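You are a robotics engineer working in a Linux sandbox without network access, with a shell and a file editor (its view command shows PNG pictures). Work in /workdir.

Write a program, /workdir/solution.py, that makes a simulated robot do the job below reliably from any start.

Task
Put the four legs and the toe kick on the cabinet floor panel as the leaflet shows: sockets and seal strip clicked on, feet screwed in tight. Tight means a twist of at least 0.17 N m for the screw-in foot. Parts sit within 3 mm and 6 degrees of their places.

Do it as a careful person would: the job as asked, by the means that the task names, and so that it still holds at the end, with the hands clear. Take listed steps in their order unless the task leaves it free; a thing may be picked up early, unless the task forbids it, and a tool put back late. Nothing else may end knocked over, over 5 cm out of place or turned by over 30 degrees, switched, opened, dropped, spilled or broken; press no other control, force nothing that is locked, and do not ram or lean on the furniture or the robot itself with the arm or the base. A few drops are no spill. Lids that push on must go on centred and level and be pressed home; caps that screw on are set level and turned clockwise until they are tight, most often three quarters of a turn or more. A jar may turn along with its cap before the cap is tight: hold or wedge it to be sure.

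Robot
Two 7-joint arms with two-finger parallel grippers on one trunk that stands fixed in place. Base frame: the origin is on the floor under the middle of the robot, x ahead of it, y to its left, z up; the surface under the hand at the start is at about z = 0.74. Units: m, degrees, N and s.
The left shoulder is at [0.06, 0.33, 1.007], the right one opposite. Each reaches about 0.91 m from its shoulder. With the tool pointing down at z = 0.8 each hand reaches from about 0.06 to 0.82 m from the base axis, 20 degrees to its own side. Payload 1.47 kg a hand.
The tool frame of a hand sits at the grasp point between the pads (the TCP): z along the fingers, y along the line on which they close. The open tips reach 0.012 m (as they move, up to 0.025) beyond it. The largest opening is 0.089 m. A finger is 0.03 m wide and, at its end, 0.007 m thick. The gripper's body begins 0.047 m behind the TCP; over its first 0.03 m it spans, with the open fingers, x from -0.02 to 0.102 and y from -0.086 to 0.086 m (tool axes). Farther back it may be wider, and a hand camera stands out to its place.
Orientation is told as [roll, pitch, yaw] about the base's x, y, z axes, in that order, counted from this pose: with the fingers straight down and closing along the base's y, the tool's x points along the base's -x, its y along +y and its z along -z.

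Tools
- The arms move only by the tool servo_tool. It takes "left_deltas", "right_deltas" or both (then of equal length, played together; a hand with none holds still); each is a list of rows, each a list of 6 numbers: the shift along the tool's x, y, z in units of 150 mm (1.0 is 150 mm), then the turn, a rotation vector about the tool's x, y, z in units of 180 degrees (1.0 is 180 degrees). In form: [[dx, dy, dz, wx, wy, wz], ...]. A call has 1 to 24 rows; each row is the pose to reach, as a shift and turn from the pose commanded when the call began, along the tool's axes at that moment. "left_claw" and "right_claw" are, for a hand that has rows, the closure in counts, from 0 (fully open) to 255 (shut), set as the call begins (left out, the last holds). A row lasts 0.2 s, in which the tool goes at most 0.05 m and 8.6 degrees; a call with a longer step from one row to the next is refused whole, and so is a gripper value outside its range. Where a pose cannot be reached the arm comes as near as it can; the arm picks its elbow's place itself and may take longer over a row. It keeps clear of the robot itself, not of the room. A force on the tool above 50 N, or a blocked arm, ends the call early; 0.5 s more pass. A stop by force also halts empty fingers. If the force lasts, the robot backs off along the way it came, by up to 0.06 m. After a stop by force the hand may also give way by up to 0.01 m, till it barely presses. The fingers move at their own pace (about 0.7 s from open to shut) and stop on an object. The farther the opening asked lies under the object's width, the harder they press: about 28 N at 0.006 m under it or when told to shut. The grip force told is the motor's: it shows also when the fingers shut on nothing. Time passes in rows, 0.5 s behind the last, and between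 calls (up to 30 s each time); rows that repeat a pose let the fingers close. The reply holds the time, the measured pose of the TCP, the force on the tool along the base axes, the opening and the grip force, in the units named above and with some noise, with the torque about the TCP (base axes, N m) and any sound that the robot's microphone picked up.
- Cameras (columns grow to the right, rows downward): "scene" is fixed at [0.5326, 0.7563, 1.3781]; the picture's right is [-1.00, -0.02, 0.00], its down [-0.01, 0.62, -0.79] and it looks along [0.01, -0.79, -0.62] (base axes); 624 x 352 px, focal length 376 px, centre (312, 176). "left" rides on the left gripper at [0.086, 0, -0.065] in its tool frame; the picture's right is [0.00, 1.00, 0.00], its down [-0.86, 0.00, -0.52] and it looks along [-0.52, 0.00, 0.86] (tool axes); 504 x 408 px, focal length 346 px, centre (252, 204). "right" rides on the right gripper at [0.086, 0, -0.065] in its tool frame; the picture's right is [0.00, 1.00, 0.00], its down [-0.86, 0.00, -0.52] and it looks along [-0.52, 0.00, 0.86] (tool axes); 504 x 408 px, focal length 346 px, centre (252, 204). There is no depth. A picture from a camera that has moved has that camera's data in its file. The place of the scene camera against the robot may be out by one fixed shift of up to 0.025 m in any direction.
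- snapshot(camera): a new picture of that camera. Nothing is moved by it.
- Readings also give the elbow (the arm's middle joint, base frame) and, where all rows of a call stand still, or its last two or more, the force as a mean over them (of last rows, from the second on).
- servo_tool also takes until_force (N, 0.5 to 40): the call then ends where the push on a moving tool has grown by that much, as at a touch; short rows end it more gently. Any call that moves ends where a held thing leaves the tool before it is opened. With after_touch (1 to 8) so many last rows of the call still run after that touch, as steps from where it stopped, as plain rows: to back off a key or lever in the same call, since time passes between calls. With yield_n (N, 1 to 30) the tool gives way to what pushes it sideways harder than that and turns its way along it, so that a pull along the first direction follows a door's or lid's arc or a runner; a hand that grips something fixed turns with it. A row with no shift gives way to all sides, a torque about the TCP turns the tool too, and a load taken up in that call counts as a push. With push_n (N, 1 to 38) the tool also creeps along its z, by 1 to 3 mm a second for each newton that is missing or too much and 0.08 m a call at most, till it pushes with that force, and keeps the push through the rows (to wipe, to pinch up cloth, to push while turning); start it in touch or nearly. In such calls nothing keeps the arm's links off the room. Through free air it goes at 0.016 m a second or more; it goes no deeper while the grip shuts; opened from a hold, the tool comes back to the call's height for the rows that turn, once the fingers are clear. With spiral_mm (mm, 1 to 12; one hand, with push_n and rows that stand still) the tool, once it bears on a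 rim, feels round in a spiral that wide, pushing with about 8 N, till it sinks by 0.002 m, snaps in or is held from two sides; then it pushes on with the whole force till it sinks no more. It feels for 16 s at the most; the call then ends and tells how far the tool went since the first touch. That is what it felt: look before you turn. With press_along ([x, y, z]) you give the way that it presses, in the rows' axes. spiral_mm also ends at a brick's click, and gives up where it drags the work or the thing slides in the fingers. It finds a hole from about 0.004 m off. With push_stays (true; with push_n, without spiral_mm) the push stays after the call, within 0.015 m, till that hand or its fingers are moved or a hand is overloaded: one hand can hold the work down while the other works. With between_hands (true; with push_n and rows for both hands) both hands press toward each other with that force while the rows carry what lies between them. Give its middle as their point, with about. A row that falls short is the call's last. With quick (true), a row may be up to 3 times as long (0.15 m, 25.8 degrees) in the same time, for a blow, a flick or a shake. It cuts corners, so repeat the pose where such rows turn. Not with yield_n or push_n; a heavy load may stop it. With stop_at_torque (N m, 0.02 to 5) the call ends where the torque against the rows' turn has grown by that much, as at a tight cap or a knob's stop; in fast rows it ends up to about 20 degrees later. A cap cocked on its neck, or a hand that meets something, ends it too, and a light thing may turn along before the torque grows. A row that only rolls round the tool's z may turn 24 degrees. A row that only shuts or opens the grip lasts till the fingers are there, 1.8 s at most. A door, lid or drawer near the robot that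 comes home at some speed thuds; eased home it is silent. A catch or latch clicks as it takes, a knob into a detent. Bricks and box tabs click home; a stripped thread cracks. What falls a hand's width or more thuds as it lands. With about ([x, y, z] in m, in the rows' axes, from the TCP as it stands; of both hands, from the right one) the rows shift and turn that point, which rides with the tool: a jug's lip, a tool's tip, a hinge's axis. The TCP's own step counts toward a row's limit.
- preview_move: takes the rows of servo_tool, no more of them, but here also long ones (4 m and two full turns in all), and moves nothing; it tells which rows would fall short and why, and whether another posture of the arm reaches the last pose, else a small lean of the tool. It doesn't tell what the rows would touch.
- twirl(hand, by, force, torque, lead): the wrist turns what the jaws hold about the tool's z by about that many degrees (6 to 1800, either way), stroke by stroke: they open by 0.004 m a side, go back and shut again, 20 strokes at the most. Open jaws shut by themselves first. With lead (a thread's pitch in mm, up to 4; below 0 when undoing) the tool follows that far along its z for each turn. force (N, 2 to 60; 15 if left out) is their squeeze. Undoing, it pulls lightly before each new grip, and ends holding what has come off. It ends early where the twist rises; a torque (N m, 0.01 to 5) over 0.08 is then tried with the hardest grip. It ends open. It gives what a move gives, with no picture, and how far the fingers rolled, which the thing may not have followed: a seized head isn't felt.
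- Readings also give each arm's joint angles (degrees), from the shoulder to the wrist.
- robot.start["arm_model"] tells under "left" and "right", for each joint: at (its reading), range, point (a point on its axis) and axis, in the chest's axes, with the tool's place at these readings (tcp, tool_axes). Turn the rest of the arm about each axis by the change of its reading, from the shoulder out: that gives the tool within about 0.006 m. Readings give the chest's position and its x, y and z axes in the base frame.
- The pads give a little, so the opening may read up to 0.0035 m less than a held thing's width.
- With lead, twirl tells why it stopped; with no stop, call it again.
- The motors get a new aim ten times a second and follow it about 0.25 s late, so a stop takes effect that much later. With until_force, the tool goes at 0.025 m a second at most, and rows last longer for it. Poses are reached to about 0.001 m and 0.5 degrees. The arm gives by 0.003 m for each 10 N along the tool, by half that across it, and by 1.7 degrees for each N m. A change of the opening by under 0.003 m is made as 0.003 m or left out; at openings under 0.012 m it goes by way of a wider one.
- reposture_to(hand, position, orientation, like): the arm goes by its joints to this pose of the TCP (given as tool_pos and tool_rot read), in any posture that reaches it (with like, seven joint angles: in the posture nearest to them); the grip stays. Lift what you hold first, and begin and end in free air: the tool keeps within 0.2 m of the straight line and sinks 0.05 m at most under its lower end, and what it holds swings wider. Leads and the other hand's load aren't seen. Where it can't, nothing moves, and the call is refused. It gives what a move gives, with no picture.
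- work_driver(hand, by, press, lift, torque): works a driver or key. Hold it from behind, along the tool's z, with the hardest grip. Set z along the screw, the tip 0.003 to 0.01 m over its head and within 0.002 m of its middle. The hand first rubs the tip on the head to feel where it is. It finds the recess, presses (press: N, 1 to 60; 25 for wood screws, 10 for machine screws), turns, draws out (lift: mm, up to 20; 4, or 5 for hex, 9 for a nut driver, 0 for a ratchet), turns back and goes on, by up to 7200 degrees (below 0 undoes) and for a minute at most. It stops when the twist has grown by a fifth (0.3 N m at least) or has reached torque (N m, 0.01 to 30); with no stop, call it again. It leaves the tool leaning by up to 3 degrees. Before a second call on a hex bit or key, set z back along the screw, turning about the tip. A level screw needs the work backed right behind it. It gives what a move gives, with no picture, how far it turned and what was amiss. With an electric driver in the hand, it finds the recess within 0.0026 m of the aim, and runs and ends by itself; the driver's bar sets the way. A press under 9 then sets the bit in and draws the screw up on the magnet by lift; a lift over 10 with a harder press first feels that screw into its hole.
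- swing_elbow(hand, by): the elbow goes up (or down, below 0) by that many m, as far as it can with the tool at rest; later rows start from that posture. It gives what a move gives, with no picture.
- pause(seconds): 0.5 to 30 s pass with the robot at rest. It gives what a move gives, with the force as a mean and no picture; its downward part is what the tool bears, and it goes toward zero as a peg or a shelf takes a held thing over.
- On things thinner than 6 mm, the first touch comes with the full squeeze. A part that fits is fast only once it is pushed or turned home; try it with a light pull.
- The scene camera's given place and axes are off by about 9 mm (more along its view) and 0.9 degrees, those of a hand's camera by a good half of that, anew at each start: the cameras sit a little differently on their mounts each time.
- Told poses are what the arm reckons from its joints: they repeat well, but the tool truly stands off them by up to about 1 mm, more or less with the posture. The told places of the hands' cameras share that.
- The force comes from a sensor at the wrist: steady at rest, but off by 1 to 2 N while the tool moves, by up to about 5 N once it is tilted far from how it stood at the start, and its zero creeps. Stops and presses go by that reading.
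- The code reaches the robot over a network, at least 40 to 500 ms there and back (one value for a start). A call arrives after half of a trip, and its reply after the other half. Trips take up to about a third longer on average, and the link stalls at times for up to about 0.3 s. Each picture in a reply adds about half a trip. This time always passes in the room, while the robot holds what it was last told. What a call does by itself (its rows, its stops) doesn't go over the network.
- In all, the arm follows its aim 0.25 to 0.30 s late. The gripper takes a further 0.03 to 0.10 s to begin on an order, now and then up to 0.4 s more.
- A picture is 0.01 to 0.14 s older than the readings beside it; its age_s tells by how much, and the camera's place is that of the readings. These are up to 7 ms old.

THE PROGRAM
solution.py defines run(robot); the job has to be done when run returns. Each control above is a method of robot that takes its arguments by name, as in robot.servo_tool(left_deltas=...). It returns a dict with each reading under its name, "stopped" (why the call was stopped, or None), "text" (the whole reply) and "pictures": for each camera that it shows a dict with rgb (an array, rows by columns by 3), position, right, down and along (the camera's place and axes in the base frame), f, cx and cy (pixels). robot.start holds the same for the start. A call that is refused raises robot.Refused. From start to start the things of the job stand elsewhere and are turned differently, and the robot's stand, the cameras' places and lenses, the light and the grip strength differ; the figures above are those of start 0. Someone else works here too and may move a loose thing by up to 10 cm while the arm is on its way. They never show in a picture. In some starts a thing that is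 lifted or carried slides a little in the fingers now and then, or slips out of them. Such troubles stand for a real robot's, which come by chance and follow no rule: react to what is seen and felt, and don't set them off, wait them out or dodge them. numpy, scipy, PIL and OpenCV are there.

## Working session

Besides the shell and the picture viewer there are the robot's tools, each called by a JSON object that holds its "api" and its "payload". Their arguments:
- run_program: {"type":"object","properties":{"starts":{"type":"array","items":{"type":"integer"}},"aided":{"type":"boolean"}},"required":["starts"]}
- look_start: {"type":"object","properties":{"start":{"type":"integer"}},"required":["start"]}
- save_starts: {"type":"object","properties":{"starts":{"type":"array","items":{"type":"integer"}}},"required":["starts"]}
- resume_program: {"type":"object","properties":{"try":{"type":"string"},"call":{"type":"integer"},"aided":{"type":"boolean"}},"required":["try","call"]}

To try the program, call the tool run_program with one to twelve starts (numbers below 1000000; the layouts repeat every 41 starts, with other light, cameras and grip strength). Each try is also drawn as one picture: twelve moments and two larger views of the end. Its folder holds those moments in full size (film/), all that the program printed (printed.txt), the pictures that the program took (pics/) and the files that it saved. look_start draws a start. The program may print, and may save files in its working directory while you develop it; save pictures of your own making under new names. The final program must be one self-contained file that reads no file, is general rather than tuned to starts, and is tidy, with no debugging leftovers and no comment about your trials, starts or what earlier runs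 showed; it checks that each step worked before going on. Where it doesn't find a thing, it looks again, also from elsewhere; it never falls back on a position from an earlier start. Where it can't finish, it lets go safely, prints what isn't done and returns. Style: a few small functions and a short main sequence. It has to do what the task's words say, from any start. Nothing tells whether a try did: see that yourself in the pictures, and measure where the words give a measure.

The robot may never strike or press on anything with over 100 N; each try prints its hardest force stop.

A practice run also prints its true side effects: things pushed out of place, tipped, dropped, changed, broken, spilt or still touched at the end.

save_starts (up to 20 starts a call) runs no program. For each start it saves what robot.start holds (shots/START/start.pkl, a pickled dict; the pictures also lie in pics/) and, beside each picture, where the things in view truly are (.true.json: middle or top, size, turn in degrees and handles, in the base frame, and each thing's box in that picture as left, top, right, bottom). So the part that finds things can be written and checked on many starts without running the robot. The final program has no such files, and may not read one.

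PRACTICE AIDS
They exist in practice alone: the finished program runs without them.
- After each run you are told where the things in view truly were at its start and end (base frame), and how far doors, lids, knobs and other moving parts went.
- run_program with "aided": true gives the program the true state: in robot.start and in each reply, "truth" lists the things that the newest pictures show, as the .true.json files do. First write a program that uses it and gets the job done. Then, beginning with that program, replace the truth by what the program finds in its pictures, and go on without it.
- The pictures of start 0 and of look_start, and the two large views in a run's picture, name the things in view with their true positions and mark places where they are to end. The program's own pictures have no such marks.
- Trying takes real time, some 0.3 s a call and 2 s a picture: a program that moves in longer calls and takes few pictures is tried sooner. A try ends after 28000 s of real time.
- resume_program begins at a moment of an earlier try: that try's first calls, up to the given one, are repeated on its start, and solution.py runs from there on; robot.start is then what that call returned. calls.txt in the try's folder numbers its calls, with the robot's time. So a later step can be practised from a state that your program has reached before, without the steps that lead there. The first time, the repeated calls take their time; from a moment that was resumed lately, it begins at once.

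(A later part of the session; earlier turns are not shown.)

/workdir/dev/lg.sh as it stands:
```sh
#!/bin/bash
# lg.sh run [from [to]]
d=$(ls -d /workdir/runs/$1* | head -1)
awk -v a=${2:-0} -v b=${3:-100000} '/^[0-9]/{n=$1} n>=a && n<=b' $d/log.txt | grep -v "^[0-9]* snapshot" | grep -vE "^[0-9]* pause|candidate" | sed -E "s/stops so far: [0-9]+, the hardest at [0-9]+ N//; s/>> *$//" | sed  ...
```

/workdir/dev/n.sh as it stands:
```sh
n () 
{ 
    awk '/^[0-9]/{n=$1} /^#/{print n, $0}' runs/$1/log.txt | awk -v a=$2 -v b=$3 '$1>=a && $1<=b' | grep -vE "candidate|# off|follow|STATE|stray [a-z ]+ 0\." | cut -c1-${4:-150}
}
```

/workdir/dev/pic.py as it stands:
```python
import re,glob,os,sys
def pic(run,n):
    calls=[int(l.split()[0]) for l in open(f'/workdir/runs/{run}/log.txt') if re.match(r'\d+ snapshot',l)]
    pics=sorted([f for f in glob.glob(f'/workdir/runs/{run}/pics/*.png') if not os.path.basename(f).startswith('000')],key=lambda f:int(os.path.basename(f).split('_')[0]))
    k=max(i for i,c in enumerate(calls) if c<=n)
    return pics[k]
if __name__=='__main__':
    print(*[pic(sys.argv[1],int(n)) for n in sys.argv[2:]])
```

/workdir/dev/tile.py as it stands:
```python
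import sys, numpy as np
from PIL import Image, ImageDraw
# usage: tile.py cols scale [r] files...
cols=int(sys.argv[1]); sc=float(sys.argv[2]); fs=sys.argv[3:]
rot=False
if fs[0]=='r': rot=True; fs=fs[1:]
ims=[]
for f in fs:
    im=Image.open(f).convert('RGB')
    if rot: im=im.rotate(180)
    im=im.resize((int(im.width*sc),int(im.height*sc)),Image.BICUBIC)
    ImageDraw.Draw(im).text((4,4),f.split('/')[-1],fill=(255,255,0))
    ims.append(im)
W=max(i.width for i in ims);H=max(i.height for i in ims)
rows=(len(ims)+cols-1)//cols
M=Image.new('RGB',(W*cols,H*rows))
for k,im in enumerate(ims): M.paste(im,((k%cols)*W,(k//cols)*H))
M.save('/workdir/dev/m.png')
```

View /workdir/dev/m.png

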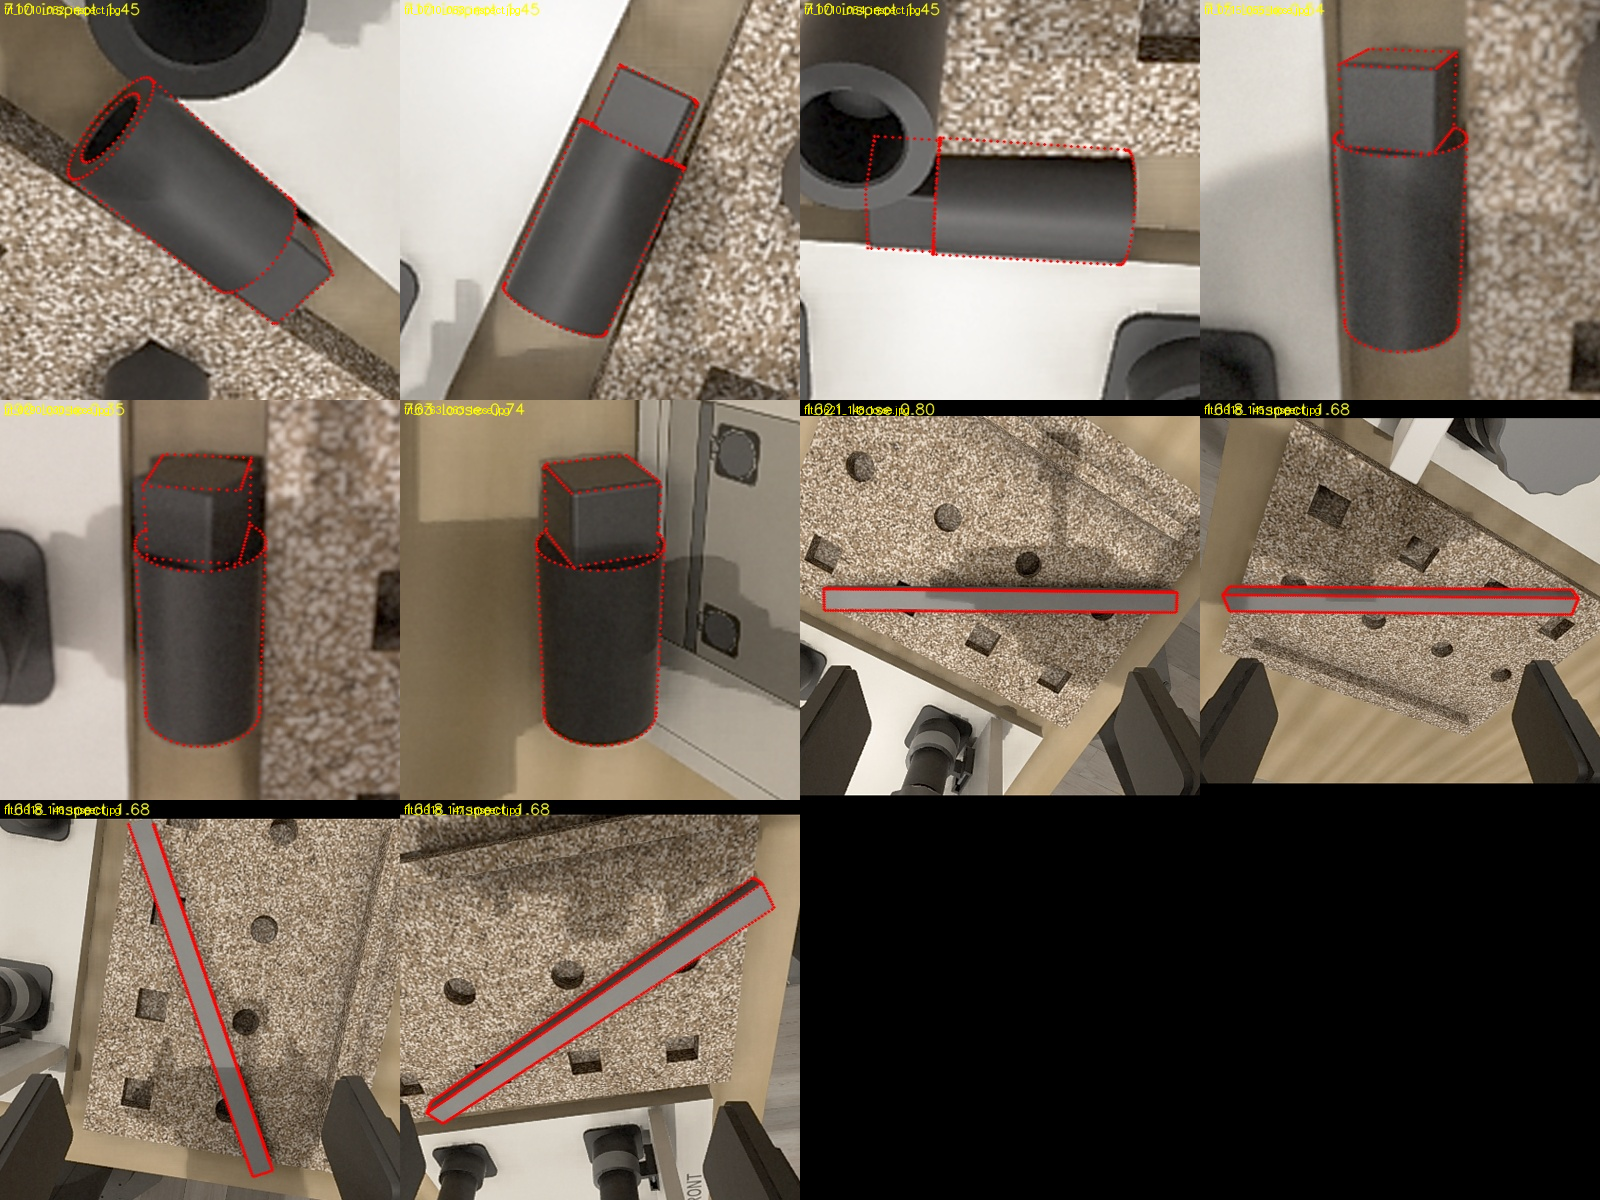

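```bash
cd /workdir; python3 dev/tile.py 2 1.4 $(python3 dev/pic.py 024_start5 763) runs/024_start5/pics/000_scene.png 2>&1 | tail -1; for s in 7 23 13 14 18 1; do echo == $s; awk '/^[0-9]/{n=$1} /^#/{print n, $0}' runs/024_start$s/log.txt | sed -n '/DROP seal/,$p' | grep -E "DROP|TROUBLE|inspect|REFUSED|=====|loose|stray|channel|held|MEND" | head -14| cut -c1-130; done
```

```text
== 7
1273 # DROP seal strip [557.3 -76.4 889.8 | -0.0 0.0 72.0]
1275 # TROUBLE the seal strip was let go for practice
1306 # stray seal strip 0.95 [423.9 -220.9 756.3 | 27.7 -1.0 89.3] 28
1317 # inspect seal strip 1.13 [231.0 -56.9 771.5 | 40.0 -1.1 89.4] 40
1317 # stray seal strip 0.95 [424.3 106.1 756.0 | 27.1 1.2 90.9] 27
1328 # inspect seal strip 1.03 [534.9 -35.0 768.1 | 74.3 5.0 89.9] 74
1328 # stray seal strip 0.86 [567.0 -76.0 764.6 | 86.4 -2.8 53.9] 86
1338 # stray seal strip 1.15 [556.0 -66.3 777.0 | 6.6 1.4 48.3] 7
1349 # inspect seal strip 1.02 [534.7 11.3 768.7 | 68.4 -2.5 90.4] 68
1349 # stray seal strip 0.78 [569.3 -88.3 753.3 | -4.0 -1.7 58.0] 4
1359 # stray seal strip 0.73 [556.3 -4.1 777.3 | 20.0 -3.7 21.0] 20
1370 # stray seal strip 0.89 [426.2 292.7 759.3 | 26.6 1.3 90.7] 27
1381 # stray seal strip 0.88 [424.2 -422.8 757.0 | 27.3 -0.1 89.9] 27
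1381 # TROUBLE no seal strip is found that can be taken
== 23
1069 # DROP seal strip [544.4 -65.2 891.9 | 0.1 0.2 85.4]
1071 # TROUBLE the seal strip was let go for practice
1102 # stray seal strip 1.42 [506.7 -60.6 774.8 | -5.5 -1.9 87.9] 6
1113 # inspect seal strip 1.52 [505.8 -61.5 769.8 | 3.6 -0.4 88.9] 4
1113 # channel [505.0 -61.4 756.8 | -176.4 -0.4 88.9]
1113 # TROUBLE no seal strip is found that can be taken
1145 # stray seal strip 1.37 [507.1 -60.5 774.6 | -4.4 -2.0 87.6] 5
1156 # inspect seal strip 1.51 [505.9 -61.4 769.6 | 4.3 -0.6 88.9] 4
1156 # channel [504.9 -61.3 756.6 | -175.7 -0.6 88.9]
1156 # TROUBLE no seal strip is found that can be taken
1188 # stray seal strip 1.43 [506.5 -60.8 775.4 | -8.5 -2.6 88.0] 9
1199 # inspect seal strip 1.52 [506.0 -61.3 769.4 | 4.1 -0.6 88.9] 4
1199 # channel [505.1 -61.2 756.4 | -175.9 -0.6 88.9]
1199 # TROUBLE no seal strip is found that can be taken
== 13
1141 # DROP seal strip [566.2 -68.4 893.4 | 0.2 0.4 44.5]
1143 # TROUBLE the seal strip was let go for practice
1174 # stray seal strip 1.63 [558.0 -47.4 769.5 | -0.3 0.6 45.3] 1
1185 # inspect seal strip 1.66 [558.9 -47.0 771.6 | 0.2 0.5 45.4] 1
1185 # channel [558.9 -47.0 771.6 | 0.2 0.5 45.4]
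1185 # ===== seal strip right cost 6.5 [558.9 -47.0 771.6 | 0.2 0.5 45.4] -> [0.0 -97.7 100.0 | 0.0 0.0 180.0] lean 28
1188 # loose seal strip [0.4 0.3 -1.9 | -0.6 0.9 0.3] 0.96
1190 # TROUBLE the fingers met something on the way down to the seal strip
1221 # stray seal strip 1.63 [557.8 -47.2 770.0 | -0.1 0.5 45.3] 1
1232 # inspect seal strip 1.65 [558.8 -47.0 771.3 | 0.2 0.5 45.4] 1
1232 # channel [558.8 -47.0 771.3 | 0.2 0.5 45.4]
1232 # ===== seal strip right cost 9.4 [558.8 -47.0 771.3 | 0.2 0.5 45.4] -> [0.0 -97.7 100.0 | 0.0 0.0 180.0] lean 28
1235 # loose seal strip [0.4 0.6 -2.1 | -0.8 0.7 0.3] 0.97
1237 # TROUBLE the fingers met something on the way down to the seal strip
== 14
1290 # DROP seal strip [565.7 -311.8 809.4 | 0.2 -0.1 6.3]
1292 # TROUBLE the seal strip was let go for practice
1323 # stray seal strip 1.6 [563.6 -307.2 773.6 | 6.7 -0.0 6.5] 7
1334 # inspect seal strip 1.62 [563.5 -306.8 773.1 | -0.9 -0.0 6.5] 1
1334 # channel [563.5 -306.8 773.1 | -0.9 -0.0 6.5]
1334 # ===== seal strip right cost 0.7 [563.5 -306.8 773.1 | -0.9 -0.0 6.5] -> [0.0 -97.7 100.0 | 0.0 0.0 180.0] lean 0
1337 # loose seal strip [-0.2 -0.1 -0.5 | -2.1 -0.0 -0.1] 0.67
1339 # TROUBLE the fingers met something on the way down to the seal strip
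1370 # stray seal strip 1.6 [564.2 -310.4 773.8 | 6.0 -0.1 6.6] 6
1381 # inspect seal strip 1.64 [563.5 -310.3 772.7 | -1.1 -0.1 6.6] 1
1381 # channel [563.5 -310.3 772.7 | -1.1 -0.1 6.6]
1381 # ===== seal strip right cost 3.7 [563.5 -310.3 772.7 | -1.1 -0.1 6.6] -> [0.0 -97.7 100.0 | 0.0 0.0 180.0] lean 0
1384 # loose seal strip [-0.1 0.2 -0.1 | -2.2 0.1 -0.0] 0.64
1386 # TROUBLE the fingers met something on the way down to the seal strip
== 18
965 # DROP seal strip [508.6 -335.1 810.3 | 0.0 -0.0 12.9]
967 # TROUBLE the seal strip was let go for practice
998 # stray seal strip 1.74 [504.9 -328.3 773.0 | 0.6 -0.3 15.6] 1
1009 # inspect seal strip 1.75 [505.4 -328.2 773.4 | 0.5 -0.2 15.6] 1
1009 # channel [505.4 -328.2 773.4 | 0.5 -0.2 15.6]
1009 # ===== seal strip right cost 0.8 [505.4 -328.2 773.4 | 0.5 -0.2 15.6] -> [0.0 -97.7 100.0 | 0.0 0.0 180.0] lean 0
1012 # loose seal strip [0.1 0.2 -0.8 | 12.5 0.1 -0.0] 0.79
1014 # TROUBLE the fingers met something on the way down to the seal strip
1045 # stray seal strip 1.74 [505.3 -328.1 772.8 | 0.4 -0.1 15.6] 0
1056 # inspect seal strip 1.74 [505.4 -328.2 773.5 | 0.0 -0.2 15.6] 0
1056 # channel [505.4 -328.2 773.5 | 0.0 -0.2 15.6]
1056 # ===== seal strip right cost 3.8 [505.4 -328.2 773.5 | 0.0 -0.2 15.6] -> [0.0 -97.7 100.0 | 0.0 0.0 180.0] lean 0
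1059 # loose seal strip [-0.2 0.0 -0.8 | -1.0 -0.2 -0.0] 0.8
1067 # held seal strip moved [-0.0 0.1 -0.3 | -0.0 -0.0 0.0] 0.83 0.83
== 1
1340 # DROP seal strip [578.9 -193.6 892.9 | 0.2 -0.5 43.4]
1342 # TROUBLE the seal strip was let go for practice
1373 # stray seal strip 1.75 [573.9 -185.0 772.1 | 0.2 0.4 41.7] 0
1384 # inspect seal strip 1.72 [573.3 -185.8 772.9 | 0.6 -0.0 41.5] 1
1384 # channel [573.3 -185.8 772.9 | 0.6 -0.0 41.5]
1387 # loose seal strip [0.0 -0.2 -0.9 | -0.4 0.3 0.1] 0.95
1392 # TROUBLE the seal strip lay too close to other things and is put down in the open
1425 # stray seal strip 1.64 [655.3 4.5 771.8 | 2.0 -1.3 100.8] 2
1435 # inspect seal strip 1.67 [657.1 -1.2 771.9 | 1.6 0.1 101.2] 2
1435 # channel [657.1 -1.2 771.9 | 1.6 0.1 101.2]
1435 # ===== seal strip left cost 1.3 [657.1 -1.2 771.9 | 1.6 0.1 101.2] -> [0.0 -97.7 100.0 | 0.0 0.0 180.0] lean 0
1438 # loose seal strip [-0.3 0.4 -1.2 | -0.2 -0.0 0.1] 0.91
1446 # held seal strip moved [0.0 -1.4 0.2 | -0.0 0.0 0.0] 0.8 0.8
```

View /workdir/dev/m.png

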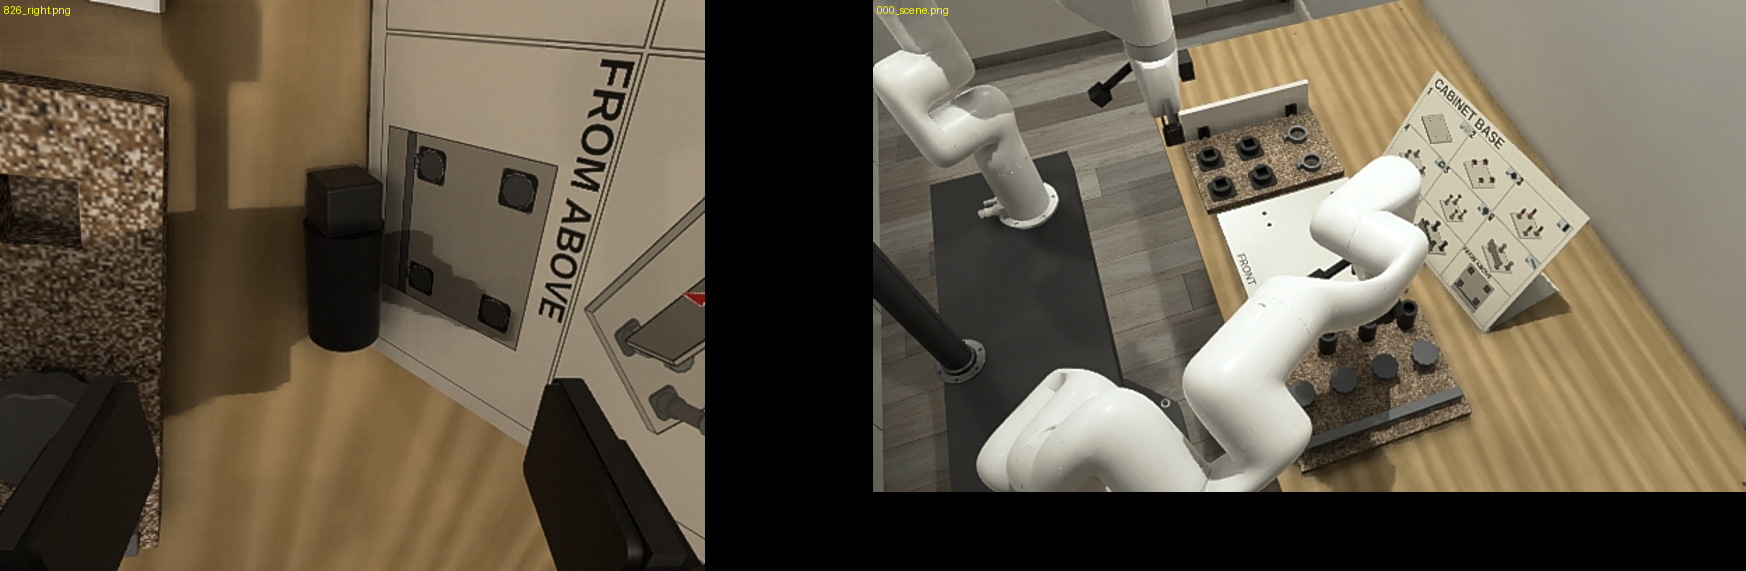

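```bash
cd /workdir; . dev/n.sh; awk '/^[0-9]/{n=$1} /^#/{print n, $0}' runs/024_start13/log.txt | grep -E "clip|kick" | grep -vE "candidate" | cut -c1-140; n 024_start13 1238 1600 130 | grep -v "panel"; echo; awk '/^[0-9]/{n=$1} /^#/{print n, $0}' runs/024_start11/log.txt | sed -n '/DROP foot/,$p' | grep -E "DROP|TROUBLE|inspect|REFUSED|=====|loose|held |MEND" | head -40| cut -c1-150
```

```text
47 # ODDS {'clip': 0.5, 'foot': 0.7, 'seal strip': 1.0}
433 # ===== clip left cost 1.2 [705.3 344.3 777.5 | -0.0 0.0 -92.5] -> [-105.0 -55.0 40.0 | 0.0 0.0 0.0] lean 0
438 # loose clip [-0.1 0.2 0.1 | -0.0 -0.0 -0.0] 0.77
444 # DROP clip [681.3 325.0 809.0 | -0.2 -0.1 -93.4]
446 # TROUBLE the clip was let go for practice
477 # stray clip 1.45 [680.3 323.2 776.5 | -0.4 0.8 -95.8] 1
488 # inspect clip 1.52 [680.1 323.4 777.3 | -0.3 -0.0 -94.8] 0
488 # ===== clip left cost 1.0 [680.1 323.4 777.3 | -0.3 -0.0 -94.8] -> [105.0 -55.0 40.0 | 0.0 0.0 0.0] lean 0
491 # loose clip [0.1 0.0 0.1 | -0.1 0.3 -0.0] 0.76
499 # held clip in tool [0.4 -0.4 9.2 | 1.1 0.4 -120.2] moved [-0.2 -0.4 -0.1 | -1.0 0.6 -0.0] 0.63
513 # check clip [0.2 0.0 -0.1 | 0.0 0.0 -1.0] 0.78
513 # ===== clip left cost 2.0 [708.4 434.3 776.6 | -0.0 0.0 -91.8] -> [-105.0 -55.0 40.0 | 0.0 0.0 0.0] lean 0
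516 # loose clip [-0.4 -0.3 0.7 | -0.0 0.0 -0.4] 0.77
522 # DROP clip [692.2 412.1 825.9 | 0.1 0.1 -92.3]
524 # TROUBLE the clip was let go for practice
555 # stray clip 1.45 [686.6 406.4 776.6 | -0.8 -0.3 -91.7] 1
566 # inspect clip 1.53 [686.4 406.5 777.0 | 0.3 0.1 -91.1] 0
566 # ===== clip left cost 0.9 [686.4 406.5 777.0 | 0.3 0.1 -91.1] -> [-105.0 -55.0 40.0 | 0.0 0.0 0.0] lean 0
569 # loose clip [-0.1 0.1 0.2 | -0.3 -0.5 -0.2] 0.75
577 # held clip in tool [-0.5 0.4 9.5 | 1.0 -0.9 -44.9] moved [-0.0 -0.8 -0.7 | -1.0 -0.8 0.0] 0.57
591 # check clip [-0.4 0.6 -0.0 | 0.0 0.0 1.6] 0.76
1091 # ===== toe kick left cost 0.8 [615.9 519.0 846.0 | -0.0 0.0 178.0] -> [0.0 -97.7 96.0 | 0.0 0.0 0.0] lean 0
1096 # loose toe kick [-1.0 -0.3 0.1 | 0.0 -0.0 -0.1] 0.95
1104 # held toe kick moved [0.0 0.3 0.5 | 0.0 0.0 -0.0] 0.64 0.64
1130 # check toe kick [1.4 0.4 -0.0 | 0.0 -0.2 -0.0] 0.74
1268 # stray seal strip 1.61 [559.4 -47.3 771.4 | -0.4 0.5 45.4] 1
1279 # inspect seal strip 1.66 [558.9 -46.9 771.2 | -0.4 0.5 45.4] 1
1279 # channel [558.9 -46.9 771.2 | -0.4 0.5 45.4]
1279 # ===== seal strip right cost 12.5 [558.9 -46.9 771.2 | -0.4 0.5 45.4] -> [0.0 -97.7 100.0 | 0.0 0.0 180.0] lean 28
1282 # loose seal strip [-0.2 0.6 -1.7 | -0.4 0.3 0.2] 0.95
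1290 # held seal strip moved [-0.1 -0.6 0.3 | -0.0 -0.0 -0.1] 0.85 0.85
1290 # mate [0.0 0.0 0.0 | 0.0 0.0 0.0] 0.0
1313 # mate [-0.1 -0.2 -0.0 | 0.0 0.0 0.1] 0.31
1313 # check seal strip [-0.7 1.2 -0.1 | 0.0 0.1 -0.4] 0.95
1313 # MEND seal strip False [-0.7 1.2 -0.1 | 0.0 0.1 -0.4]
1350 # mate [-0.5 1.0 0.0 | -0.0 0.0 -0.4] 0.42
1350 # check seal strip [-0.6 2.2 -0.1 | -0.0 0.0 0.2] 0.95
1350 # MEND seal strip False [-0.6 2.2 -0.1 | -0.0 0.0 0.2]
1386 # mate [-0.1 1.5 -0.0 | -0.0 0.0 -0.3] 0.34
1386 # check seal strip [0.7 0.9 -0.1 | 0.0 -0.1 -0.1] 0.96
1386 # MEND seal strip False [0.7 0.9 -0.1 | 0.0 -0.1 -0.1]
1422 # mate [-0.3 0.4 -0.0 | 0.0 -0.0 0.2] 0.33
1422 # check seal strip [-2.8 1.1 -0.3 | 0.0 0.3 0.0] 0.95
1422 # MEND seal strip False [-2.8 1.1 -0.3 | 0.0 0.3 0.0]
1422 # TROUBLE the seal strip does not sit right in its place
1453 # stray seal strip 1.38 [514.5 124.0 855.9 | 0.5 -0.0 -97.0] 1
1463 # inspect seal strip 1.26 [514.9 124.3 859.4 | 0.4 -0.1 -96.9] 0
1463 # channel [514.9 124.3 859.4 | 0.4 -0.1 -96.9]
1463 # ===== seal strip left cost 1.2 [514.9 124.3 859.4 | 0.4 -0.1 -96.9] -> [0.0 -97.7 100.0 | 0.0 0.0 0.0] lean 0
1466 # loose seal strip [0.0 -0.1 -0.2 | -0.3 -0.0 0.1] 0.95
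1474 # held seal strip moved [0.0 0.2 -0.3 | 0.0 -0.0 -0.0] 0.88 0.88
1474 # mate [0.0 0.0 0.0 | -0.0 0.0 0.0] 0.0
1493 # mate [-0.8 -0.1 0.0 | -0.0 0.0 -0.8] 0.35
1493 # check seal strip [-0.8 -0.9 -0.4 | 1.7 -0.6 0.2] 0.95
1493 # MEND seal strip False [-0.8 -0.9 -0.4 | 1.7 -0.6 0.2]
1525 # mate [-0.3 0.6 -0.0 | 0.0 -0.0 0.1] 0.32
1525 # check seal strip [0.2 -1.2 -0.3 | -0.2 -0.0 0.1] 0.95
1525 # MEND seal strip False [0.2 -1.2 -0.3 | -0.2 -0.0 0.1]
1558 # mate [-1.1 -0.1 0.0 | -0.0 0.0 -0.7] 0.27
1558 # check seal strip [0.8 -1.0 -0.3 | -0.2 -0.1 0.0] 0.94
1558 # MEND seal strip False [0.8 -1.0 -0.3 | -0.2 -0.1 0.0]
1591 # mate [-0.8 0.0 0.0 | -0.0 0.0 -0.7] 0.39
1591 # check seal strip [-2.4 -0.7 -0.6 | 1.3 -0.8 0.2] 0.97
1591 # MEND seal strip False [-2.4 -0.7 -0.6 | 1.3 -0.8 0.2]
1591 # TROUBLE the seal strip does not sit right in its place

653 # DROP foot [579.4 -147.2 897.9 | -0.5 0.3 44.8]
655 # TROUBLE the foot was let go for practice
696 # inspect foot 1.31 [609.1 -70.0 786.7 | 67.0 -0.0 174.9] 67
696 # ===== foot right cost 4.4 [663.8 -306.4 790.1 | -0.0 -0.0 16.4] -> [-105.0 100.0 117.0 | 0.0 0.0 150.0] lean 28
699 # loose foot [-0.3 -0.4 -0.2 | -0.0 -0.0 -1.6] 0.66
705 # TROUBLE the foot slipped out of the fingers
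746 # inspect foot 1.69 [601.0 43.7 757.8 | 179.9 -0.2 3.0] 180
757 # inspect foot 1.32 [608.9 -70.0 787.1 | 66.8 -0.0 174.7] 67
757 # ===== handover foot right cost 4.2 [601.0 43.7 757.8 | 179.9 -0.2 3.0] [-1.5 -4.1 -53.4 | 0.0 14.8 70.0] [-0.0 0.0 -1.2 | 180.0 0.0 165.0]
762 # loose foot [-0.6 0.2 0.8 | -1.0 -2.7 -0.0] 0.64
784 # held foot in tool [-3.6 -0.3 1.6 | -0.6 0.9 -14.3] moved [3.8 -1.7 -2.4 | 0.8 1.1 -0.7] 0.65
852 # ===== foot right cost 4.4 [742.2 -306.7 791.5 | 0.0 0.0 15.3] -> [-105.0 100.0 117.0 | 0.0 0.0 -150.0] lean 28
856 # loose foot [0.2 -0.1 -0.1 | 0.0 0.0 0.2] 0.51
864 # held foot in tool [2.9 0.6 5.0 | -27.8 0.1 89.7] moved [-0.6 0.3 -0.8 | -0.1 0.1 0.2] 0.75
929 # ===== foot right cost 1.7 [585.5 -307.2 791.7 | -0.0 -0.0 16.3] -> [105.0 100.0 117.0 | 0.0 0.0 180.0] lean 7
934 # loose foot [0.9 0.4 -0.2 | -0.0 0.0 -0.6] 0.61
940 # DROP foot [665.8 -162.0 897.8 | -0.3 -0.1 67.0]
942 # TROUBLE the foot was let go for practice
984 # inspect foot 1.34 [609.0 -69.7 787.0 | 66.7 -0.1 174.7] 67
994 # inspect foot 1.26 [704.7 -165.4 779.7 | 44.1 5.6 93.2] 44
997 # loose foot [0.1 -0.7 -0.7 | -0.8 -0.1 1.0] 0.51
1002 # TROUBLE the foot lay too close to other things and is put down in the open
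1046 # inspect foot 1.32 [609.0 -69.7 787.1 | 66.6 -0.8 175.1] 67
1057 # inspect foot 1.42 [656.1 7.5 786.6 | 66.4 4.1 91.0] 66
1060 # loose foot [0.1 -0.9 -0.9 | -1.9 0.3 0.7] 0.7
1065 # TROUBLE the foot lay too close to other things and is put down in the open
1108 # inspect foot 1.31 [609.1 -69.8 787.2 | 66.8 -0.7 174.7] 67
1118 # inspect foot 1.28 [657.0 0.3 786.5 | 67.6 9.3 93.0] 68
1118 # ===== handover foot right cost 6.3 [657.0 0.3 786.5 | 67.6 9.3 93.0] [-2.9 16.6 -39.3 | -0.0 -82.1 100.0] [0.0 -0.0 -1.2 | 180.0 0.0 -75.0]
1123 # loose foot [0.3 -0.5 -0.1 | -1.7 -0.0 -0.3] 0.5
1145 # held foot in tool [-1.5 0.8 -4.9 | -1.2 -0.9 104.1] moved [-1.7 1.0 3.6 | 1.5 -0.7 0.7] 0.68
1209 # TROUBLE no foot is found that can be taken
1251 # inspect foot 1.32 [609.1 -69.9 786.9 | 66.5 -0.3 174.9] 67
1251 # TROUBLE no foot is found that can be taken
1294 # inspect foot 1.33 [609.0 -69.9 787.0 | 66.9 -0.9 174.7] 67
1294 # TROUBLE no foot is found that can be taken
1337 # inspect foot 1.33 [609.1 -69.8 786.9 | 66.7 -0.8 174.7] 67
1337 # TROUBLE no foot is found that can be taken
1380 # inspect foot 1.34 [609.1 -69.9 786.6 | 66.7 -1.0 175.0] 67
1380 # TROUBLE no foot is found that can be taken
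```

```bash
cd /workdir; W=170 dev/lg.sh 024_start13 1291 1349 | grep -v "^#" | awk 'NR<22 || NR>40' | cut -c1-170; python3 dev/tile.py 4 1 runs/024_start13/fit_0513*check* runs/024_start13/fit_0591*check* runs/024_start13/fit_1279*inspect* runs/024_start13/fit_1313*check* runs/024_start13/fit_1463*inspect* runs/024_start11/fit_1251*inspect* | tail -1
```

```text
1291 R=2 t=2579.4 | [0.5167,0.1193,0.901] [0.1,28.0,-97.1] [-0.6,0.0,-1.1] [0.02,-0.09,-0.06] 0.0175
1292 until_force=8,R=4 t=2580.9 | [0.5161,0.1195,0.8833] [0.0,27.9,-97.1] [-0.6,0.3,-1.3] [-0.01,-0.08,-0.07] 0.0175
1293 R=1 t=2581.8 | [0.5144,0.1199,0.879] [0.5,28.1,-96.8] [-0.3,-0.1,-1.7] [0.08,-0.04,-0.04] 0.0175
1294 R=1 t=2582.6 | [0.5156,0.1202,0.8776] [0.5,28.1,-96.8] [-0.2,0.2,-1.5] [0.02,-0.02,-0.03] 0.0175
1295 until_force=3.0,R=7 t=2584.6 | [0.5147,0.1201,0.8718] [0.5,28.1,-96.8] [-0.8,0.4,-1.7] [0.01,-0.06,-0.04] 0.0175 >> row 6: TOUCH; cmd=line
1296 R=4 t=2586.0 | [0.5149,0.1195,0.8678] [0.0,28.0,-97.2] [-1.2,0.5,-1.3] [-0.01,-0.08,0.08] 0.0175
1297 R=3 t=2587.3 | [0.5148,0.1198,0.8659] [0.1,27.8,-97.2] [-1.7,-0.1,2.3] [-0.28,-0.02,-0.02] 0.0175
1298 R=3 t=2588.5 | [0.5148,0.1198,0.8659] [0.3,27.8,-97.2] [-2.3,-0.7,5.9] [-0.24,-0.02,0.01] 0.0175
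1299 R=3 t=2589.8 | [0.5136,0.1198,0.8656] [0.5,28.0,-97.1] [-1.4,0.8,9.3] [-0.2,0.02,0.02] 0.0175
1300 R=3 t=2591.1 | [0.5137,0.1197,0.8655] [0.6,28.3,-97.0] [-2.0,0.5,12.8] [-0.13,0.04,-0.01] 0.0175
1301 R=3 t=2592.3 | [0.5137,0.1196,0.8654] [0.8,28.6,-96.9] [-2.2,-0.4,16.4] [-0.09,0.04,0.05] 0.0175
1302 R=3 t=2593.6 | [0.5135,0.1196,0.8652] [1.0,29.0,-96.9] [-2.1,-0.5,20.7] [0.1,0.07,0.07] 0.0175
1303 R=3 t=2594.9 | [0.5135,0.1195,0.8651] [1.2,29.3,-96.8] [-2.3,-0.7,24.4] [0.17,0.08,0.03] 0.0175
1304 R=3 t=2596.1 | [0.5134,0.1195,0.8648] [1.7,29.8,-96.4] [-1.8,0.9,28.3] [0.23,0.11,0.0] 0.0175
1305 R=3 t=2597.4 | [0.5134,0.1195,0.8645] [1.8,30.1,-96.4] [-2.1,-0.2,31.6] [0.32,0.07,0.03] 0.0175
1306 R=3 t=2598.7 | [0.5134,0.1194,0.8643] [2.1,30.5,-96.2] [-1.9,0.5,34.5] [0.43,0.02,-0.03] 0.0181
1307 R=3 t=2599.9 | [0.5134,0.1194,0.8629] [2.4,30.9,-96.0] [-2.7,-0.2,38.1] [0.59,-0.01,0.02] 0.0181
1308 R=8 t=2602.1 | [0.5131,0.1192,0.8629] [2.2,30.9,-96.3] [-0.9,0.0,0.8] [-0.13,-0.08,0.07] 0.0175
1309 R_claw=153,R=1 t=2603.2 | [0.513,0.1192,0.8628] [2.2,30.9,-96.3] [-0.6,0.4,-0.4] [-0.04,-0.08,-0.07] 0.0356
1310 R=3 t=2604.4 | [0.5125,0.1194,0.8881] [2.3,30.9,-96.3] [-0.7,0.4,-0.7] [-0.02,-0.09,-0.07] 0.0356
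1311 R_claw=0,R=16 t=2608.3 | [0.5208,0.1262,1.028] [-0.1,15.2,172.5] [-0.4,0.1,-1.1] [-0.05,-0.09,-0.02] 0.0888
1333 R=3 t=2641.9 | [0.5134,0.119,0.8882] [2.2,31.1,-96.0] [-0.7,0.4,-0.5] [-0.04,-0.08,-0.08] 0.0356
1334 R_claw=243,R=1 t=2643.3 | [0.5135,0.1195,0.8905] [3.0,30.8,-95.6] [-0.3,0.1,-0.7] [0.01,-0.05,-0.05] 0.0035
1335 until_force=4,R=8 t=2644.9 | [0.5144,0.1191,0.8873] [3.0,30.8,-95.6] [-0.8,-0.2,0.3] [-0.02,-0.09,-0.08] 0.0035 >> row 5: TOUCH; cmd=line
1336 R=3 t=2646.1 | [0.5144,0.12,0.8873] [3.2,31.0,-95.5] [-1.1,-0.8,4.7] [0.0,-0.06,-0.07] 0.0032
1337 R=3 t=2647.4 | [0.5141,0.1199,0.8873] [3.4,31.2,-95.4] [-0.5,0.7,7.7] [0.02,-0.04,-0.05] 0.0032
1338 R=3 t=2648.6 | [0.5136,0.1199,0.8872] [3.6,31.5,-95.2] [-0.3,0.9,11.9] [0.11,0.0,-0.02] 0.0032
1339 R=3 t=2649.9 | [0.5132,0.1199,0.8871] [3.8,31.6,-95.1] [-0.5,0.8,15.1] [0.07,0.02,0.02] 0.0032
1340 R=3 t=2651.3 | [0.5127,0.1201,0.887] [4.0,31.8,-95.0] [-1.0,0.0,18.6] [0.04,0.07,0.06] 0.0032
1341 R=3 t=2652.5 | [0.5125,0.1201,0.8869] [4.2,32.0,-94.7] [-1.8,1.2,23.2] [0.02,0.09,0.08] 0.0032
1342 R=3 t=2654.3 | [0.512,0.1197,0.8864] [4.2,32.4,-94.8] [-2.8,1.0,27.3] [-0.06,0.05,-0.11] 0.0
1343 R=3 t=2655.6 | [0.5118,0.1198,0.8863] [4.3,32.4,-95.1] [-2.4,0.4,31.4] [0.01,0.08,0.02] 0.0
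1344 R=3 t=2656.8 | [0.5117,0.1197,0.8863] [4.6,32.6,-94.9] [-2.5,1.2,34.9] [0.02,0.09,-0.05] 0.0
1345 R=3 t=2658.0 | [0.5116,0.1196,0.8863] [4.9,32.7,-94.8] [-2.4,0.6,38.3] [0.04,0.12,-0.02] 0.0
1346 R=3 t=2659.3 | [0.5115,0.1195,0.8862] [5.1,32.9,-94.6] [-2.7,-0.2,43.0] [0.0,0.13,0.0] 0.0
1347 R=11 t=2661.7 | [0.5108,0.1191,0.8873] [3.0,31.6,-95.8] [-0.7,-0.6,1.2] [0.0,0.0,-0.03] 0.0041 >> row 8: the held thing L the tool; cmd=meas
1348 R_claw=0,R=16 t=2665.5 | [0.5214,0.1269,1.0282] [0.0,15.1,173.0] [-0.4,0.3,-0.7] [-0.08,-0.09,-0.03] 0.0888
```

View /workdir/dev/m.png

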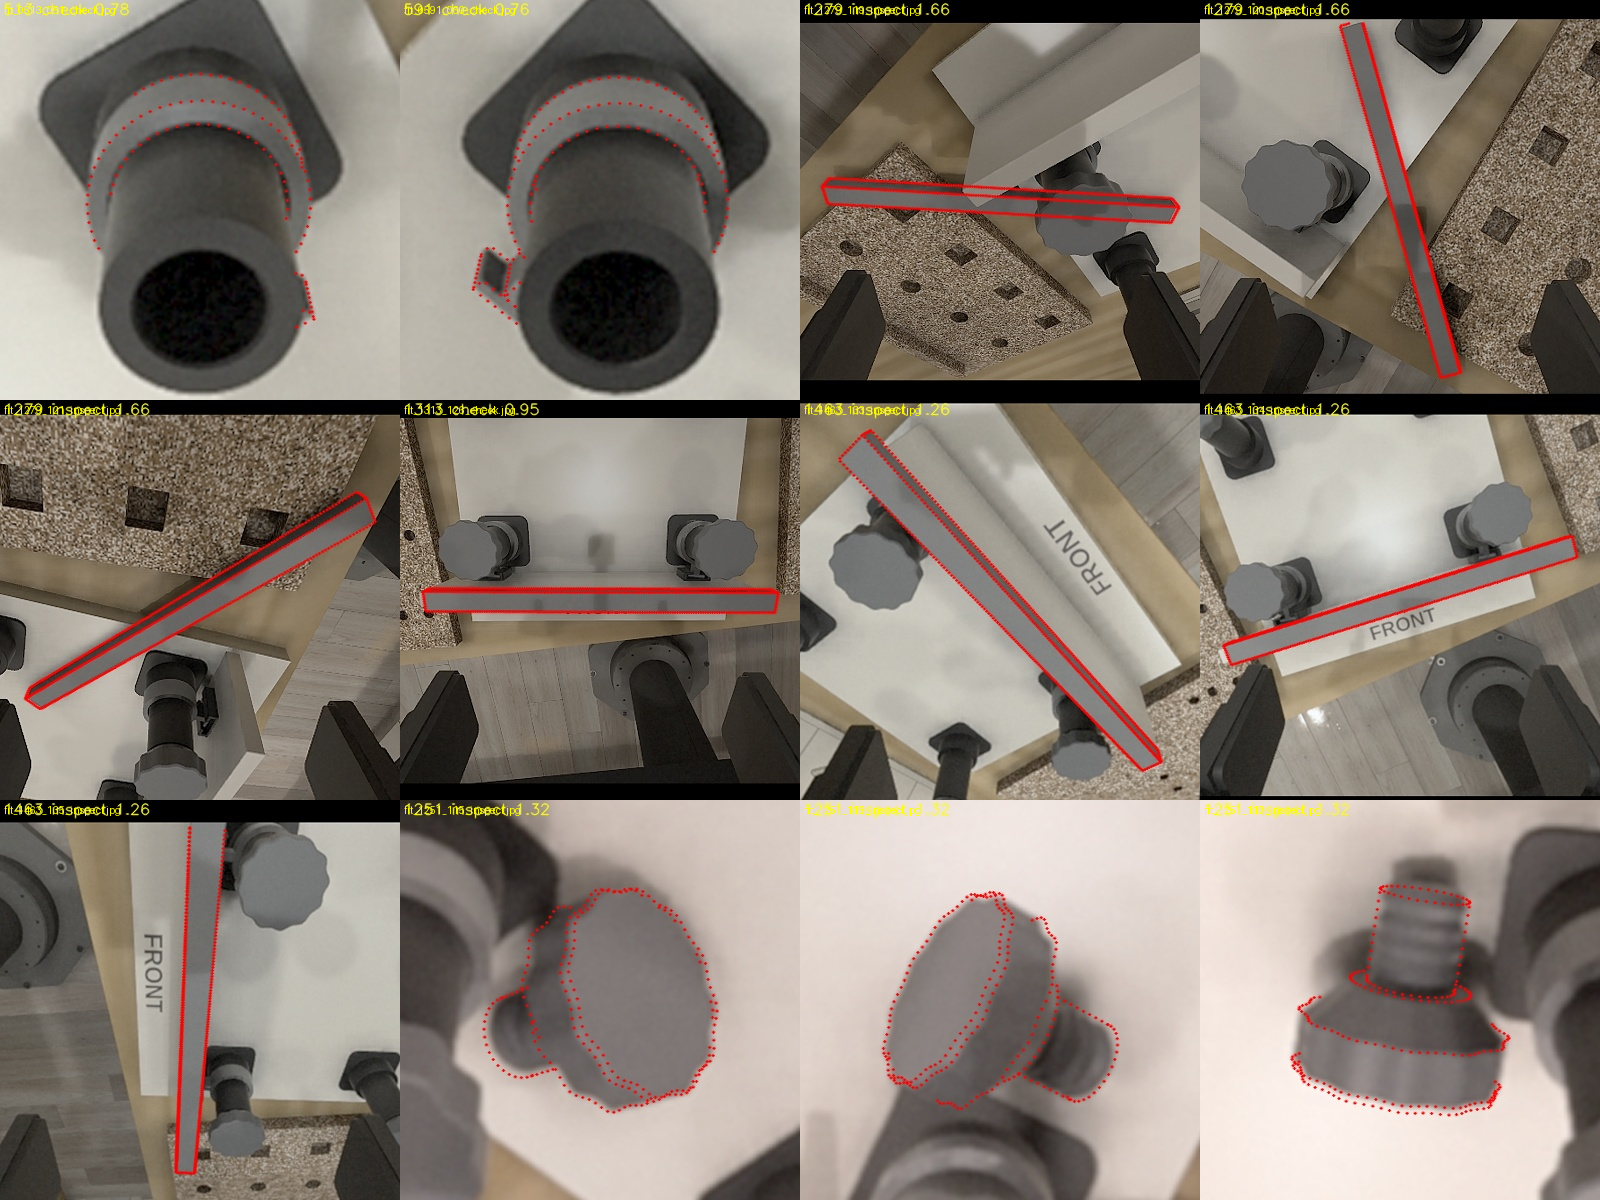

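```bash
cd /workdir; grep -nE "heard" runs/024_start13/log.txt | sed -E 's/^[0-9]+:([0-9]+) .*t=([0-9.]+).*(heard.*)/\1 \2 \3/' | cut -c1-80 | tr '\n' ';'; echo; ls -d runs/*_start13; for r in runs/02[0-4]_*; do awk -v r=$r '/===== seal/{f=1; l=$NF} f&&/heard: a snap|snap/&&!/snapshot/{print r, "lean",l, $0; f=0}' $r/log.txt | sed -E 's/ servo_tool.*\] \[([-0-9.,]+)\] \[([-0-9.,]+)\] ([0-9.]+) \[.*/ F \1 T \2/' | cut -c1-100; done; W=170 dev/lg.sh 024_start13 1475 1490 | grep -v "^#"
```

```text
188 294.2 heard: snap;220 341.0 heard: snap;287 437.2 heard: snap;315 477.5 heard: snap;1142 2179.9 heard: thud;
runs/011_start13
runs/019_start13
runs/024_start13
runs/021_start14 lean 0 757 F -1.2,-1.4,24.7 T 0.0,0.04,-0.03
runs/021_start5 lean 0 725 F -0.3,-0.5,17.9 T -0.28,0.26,0.02
runs/022_start11 lean 0 783 F -0.4,0.9,17.7 T -0.24,0.27,-0.08
runs/022_start14 lean 0 767 F -1.6,-3.3,24.5 T -0.09,0.13,0.07
runs/022_start17 lean 0 779 F -1.0,-1.8,26.3 T -0.2,0.18,-0.01
runs/022_start18 lean 0 737 F -1.2,-1.2,16.4 T -0.26,0.16,-0.02
runs/022_start20 lean 0 741 F -0.7,-0.4,22.2 T -0.3,0.3,-0.02
runs/022_start3 lean 0 735 F -0.5,1.8,22.1 T -0.51,0.23,-0.01
runs/022_start5 lean 0 769 F 1.0,0.2,14.3 T -0.18,0.13,-0.02
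runs/022_start7 lean 0 829 F -1.5,0.1,17.7 T -0.25,0.19,-0.03
runs/022_start9 lean 0 845 F -0.4,-1.5,22.7 T -0.15,0.25,0.14
runs/023_start10 lean 0 928 F -2.1,0.1,20.1 T -0.19,0.09,0.1
runs/023_start2 lean 0 1289 F -0.6,0.0,25.4 T 0.32,0.13,-0.04
runs/023_start22 lean 28 1022 F 0.2,0.8,23.1 T -0.16,-0.23,0.06
runs/023_start4 lean 0 1118 F -0.1,-0.2,19.2 T -0.01,0.05,-0.02
runs/024_start1 lean 0 1458 F -3.0,1.5,26.2 T 0.25,0.19,-0.01
runs/024_start17 lean 0 1077 F -0.4,0.2,26.2 T -0.36,0.29,0.0
runs/024_start18 lean 0 1075 F 0.0,0.0,12.9 T -0.09,-0.13,-0.01
runs/024_start20 lean 0 1155 F -0.3,2.3,23.9 T 0.19,0.36,-0.06
runs/024_start9 lean 0 1331 F -1.5,0.2,20.9 T -0.24,0.14,0.03
1475 L=2 t=2916.2 | [0.5158,0.1283,0.9005] [-0.3,0.2,83.2] [-1.3,0.2,0.3] [0.0,-0.19,-0.02] 0.0175
1476 until_force=8,L=4 t=2917.6 | [0.5156,0.1282,0.8818] [-0.2,0.1,83.1] [-0.6,-0.1,0.0] [0.05,-0.1,-0.01] 0.0175
1477 L=1 t=2918.5 | [0.516,0.128,0.8803] [0.1,0.4,83.1] [-1.0,-0.1,-0.4] [0.05,-0.16,-0.02] 0.0175
1478 L=1 t=2919.3 | [0.5163,0.1281,0.8778] [0.1,0.4,83.1] [-0.4,0.0,0.0] [0.03,-0.07,-0.01] 0.0175
1479 until_force=3.0,L=7 t=2921.4 | [0.5159,0.1285,0.8674] [0.1,0.3,83.2] [-1.0,-0.1,0.2] [0.05,-0.12,0.01] 0.0175
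1480 L=3 t=2922.6 | [0.5164,0.1283,0.867] [0.1,0.5,83.2] [-2.4,0.9,5.9] [-0.06,-0.04,-0.07] 0.0175
1481 L=4 t=2924.2 | [0.516,0.1283,0.867] [-0.3,0.5,83.2] [-2.0,1.1,11.0] [-0.21,0.05,-0.02] 0.0175
1482 L=3 t=2925.6 | [0.5157,0.1283,0.867] [-0.5,0.5,83.1] [-1.7,0.6,15.4] [0.24,-0.02,0.16] 0.0175
1483 L=3 t=2926.9 | [0.5155,0.1283,0.8669] [-0.9,0.5,83.2] [-1.5,1.1,20.7] [0.1,0.04,-0.03] 0.0175
1484 L=3 t=2928.1 | [0.5154,0.1283,0.8669] [-1.1,0.5,83.2] [-1.8,0.6,25.2] [0.3,0.01,0.05] 0.0175
1485 L=3 t=2929.4 | [0.5153,0.1281,0.867] [-1.3,0.6,83.2] [-1.6,0.6,29.0] [0.26,0.06,0.02] 0.0175
1486 L=3 t=2930.6 | [0.5154,0.1281,0.8668] [-1.6,0.7,83.2] [-2.0,0.7,34.8] [0.24,0.04,0.01] 0.0175
1487 L=3 t=2931.9 | [0.515,0.1282,0.8666] [-2.0,1.0,83.2] [-1.3,-0.2,38.5] [0.15,-0.02,0.02] 0.0175
1488 L=6 t=2933.7 | [0.5143,0.1283,0.8666] [-2.0,1.0,83.2] [-0.8,-0.2,0.6] [0.13,-0.16,0.01] 0.0175
1489 L_claw=153,L=1 t=2934.9 | [0.5143,0.1283,0.8666] [-2.0,1.0,83.2] [-0.9,-0.1,0.5] [0.06,-0.15,-0.01] 0.0356
1490 L=3 t=2936.2 | [0.5138,0.1285,0.8912] [-2.0,1.1,83.2] [-0.9,0.0,0.6] [0.04,-0.14,-0.02] 0.0356
```

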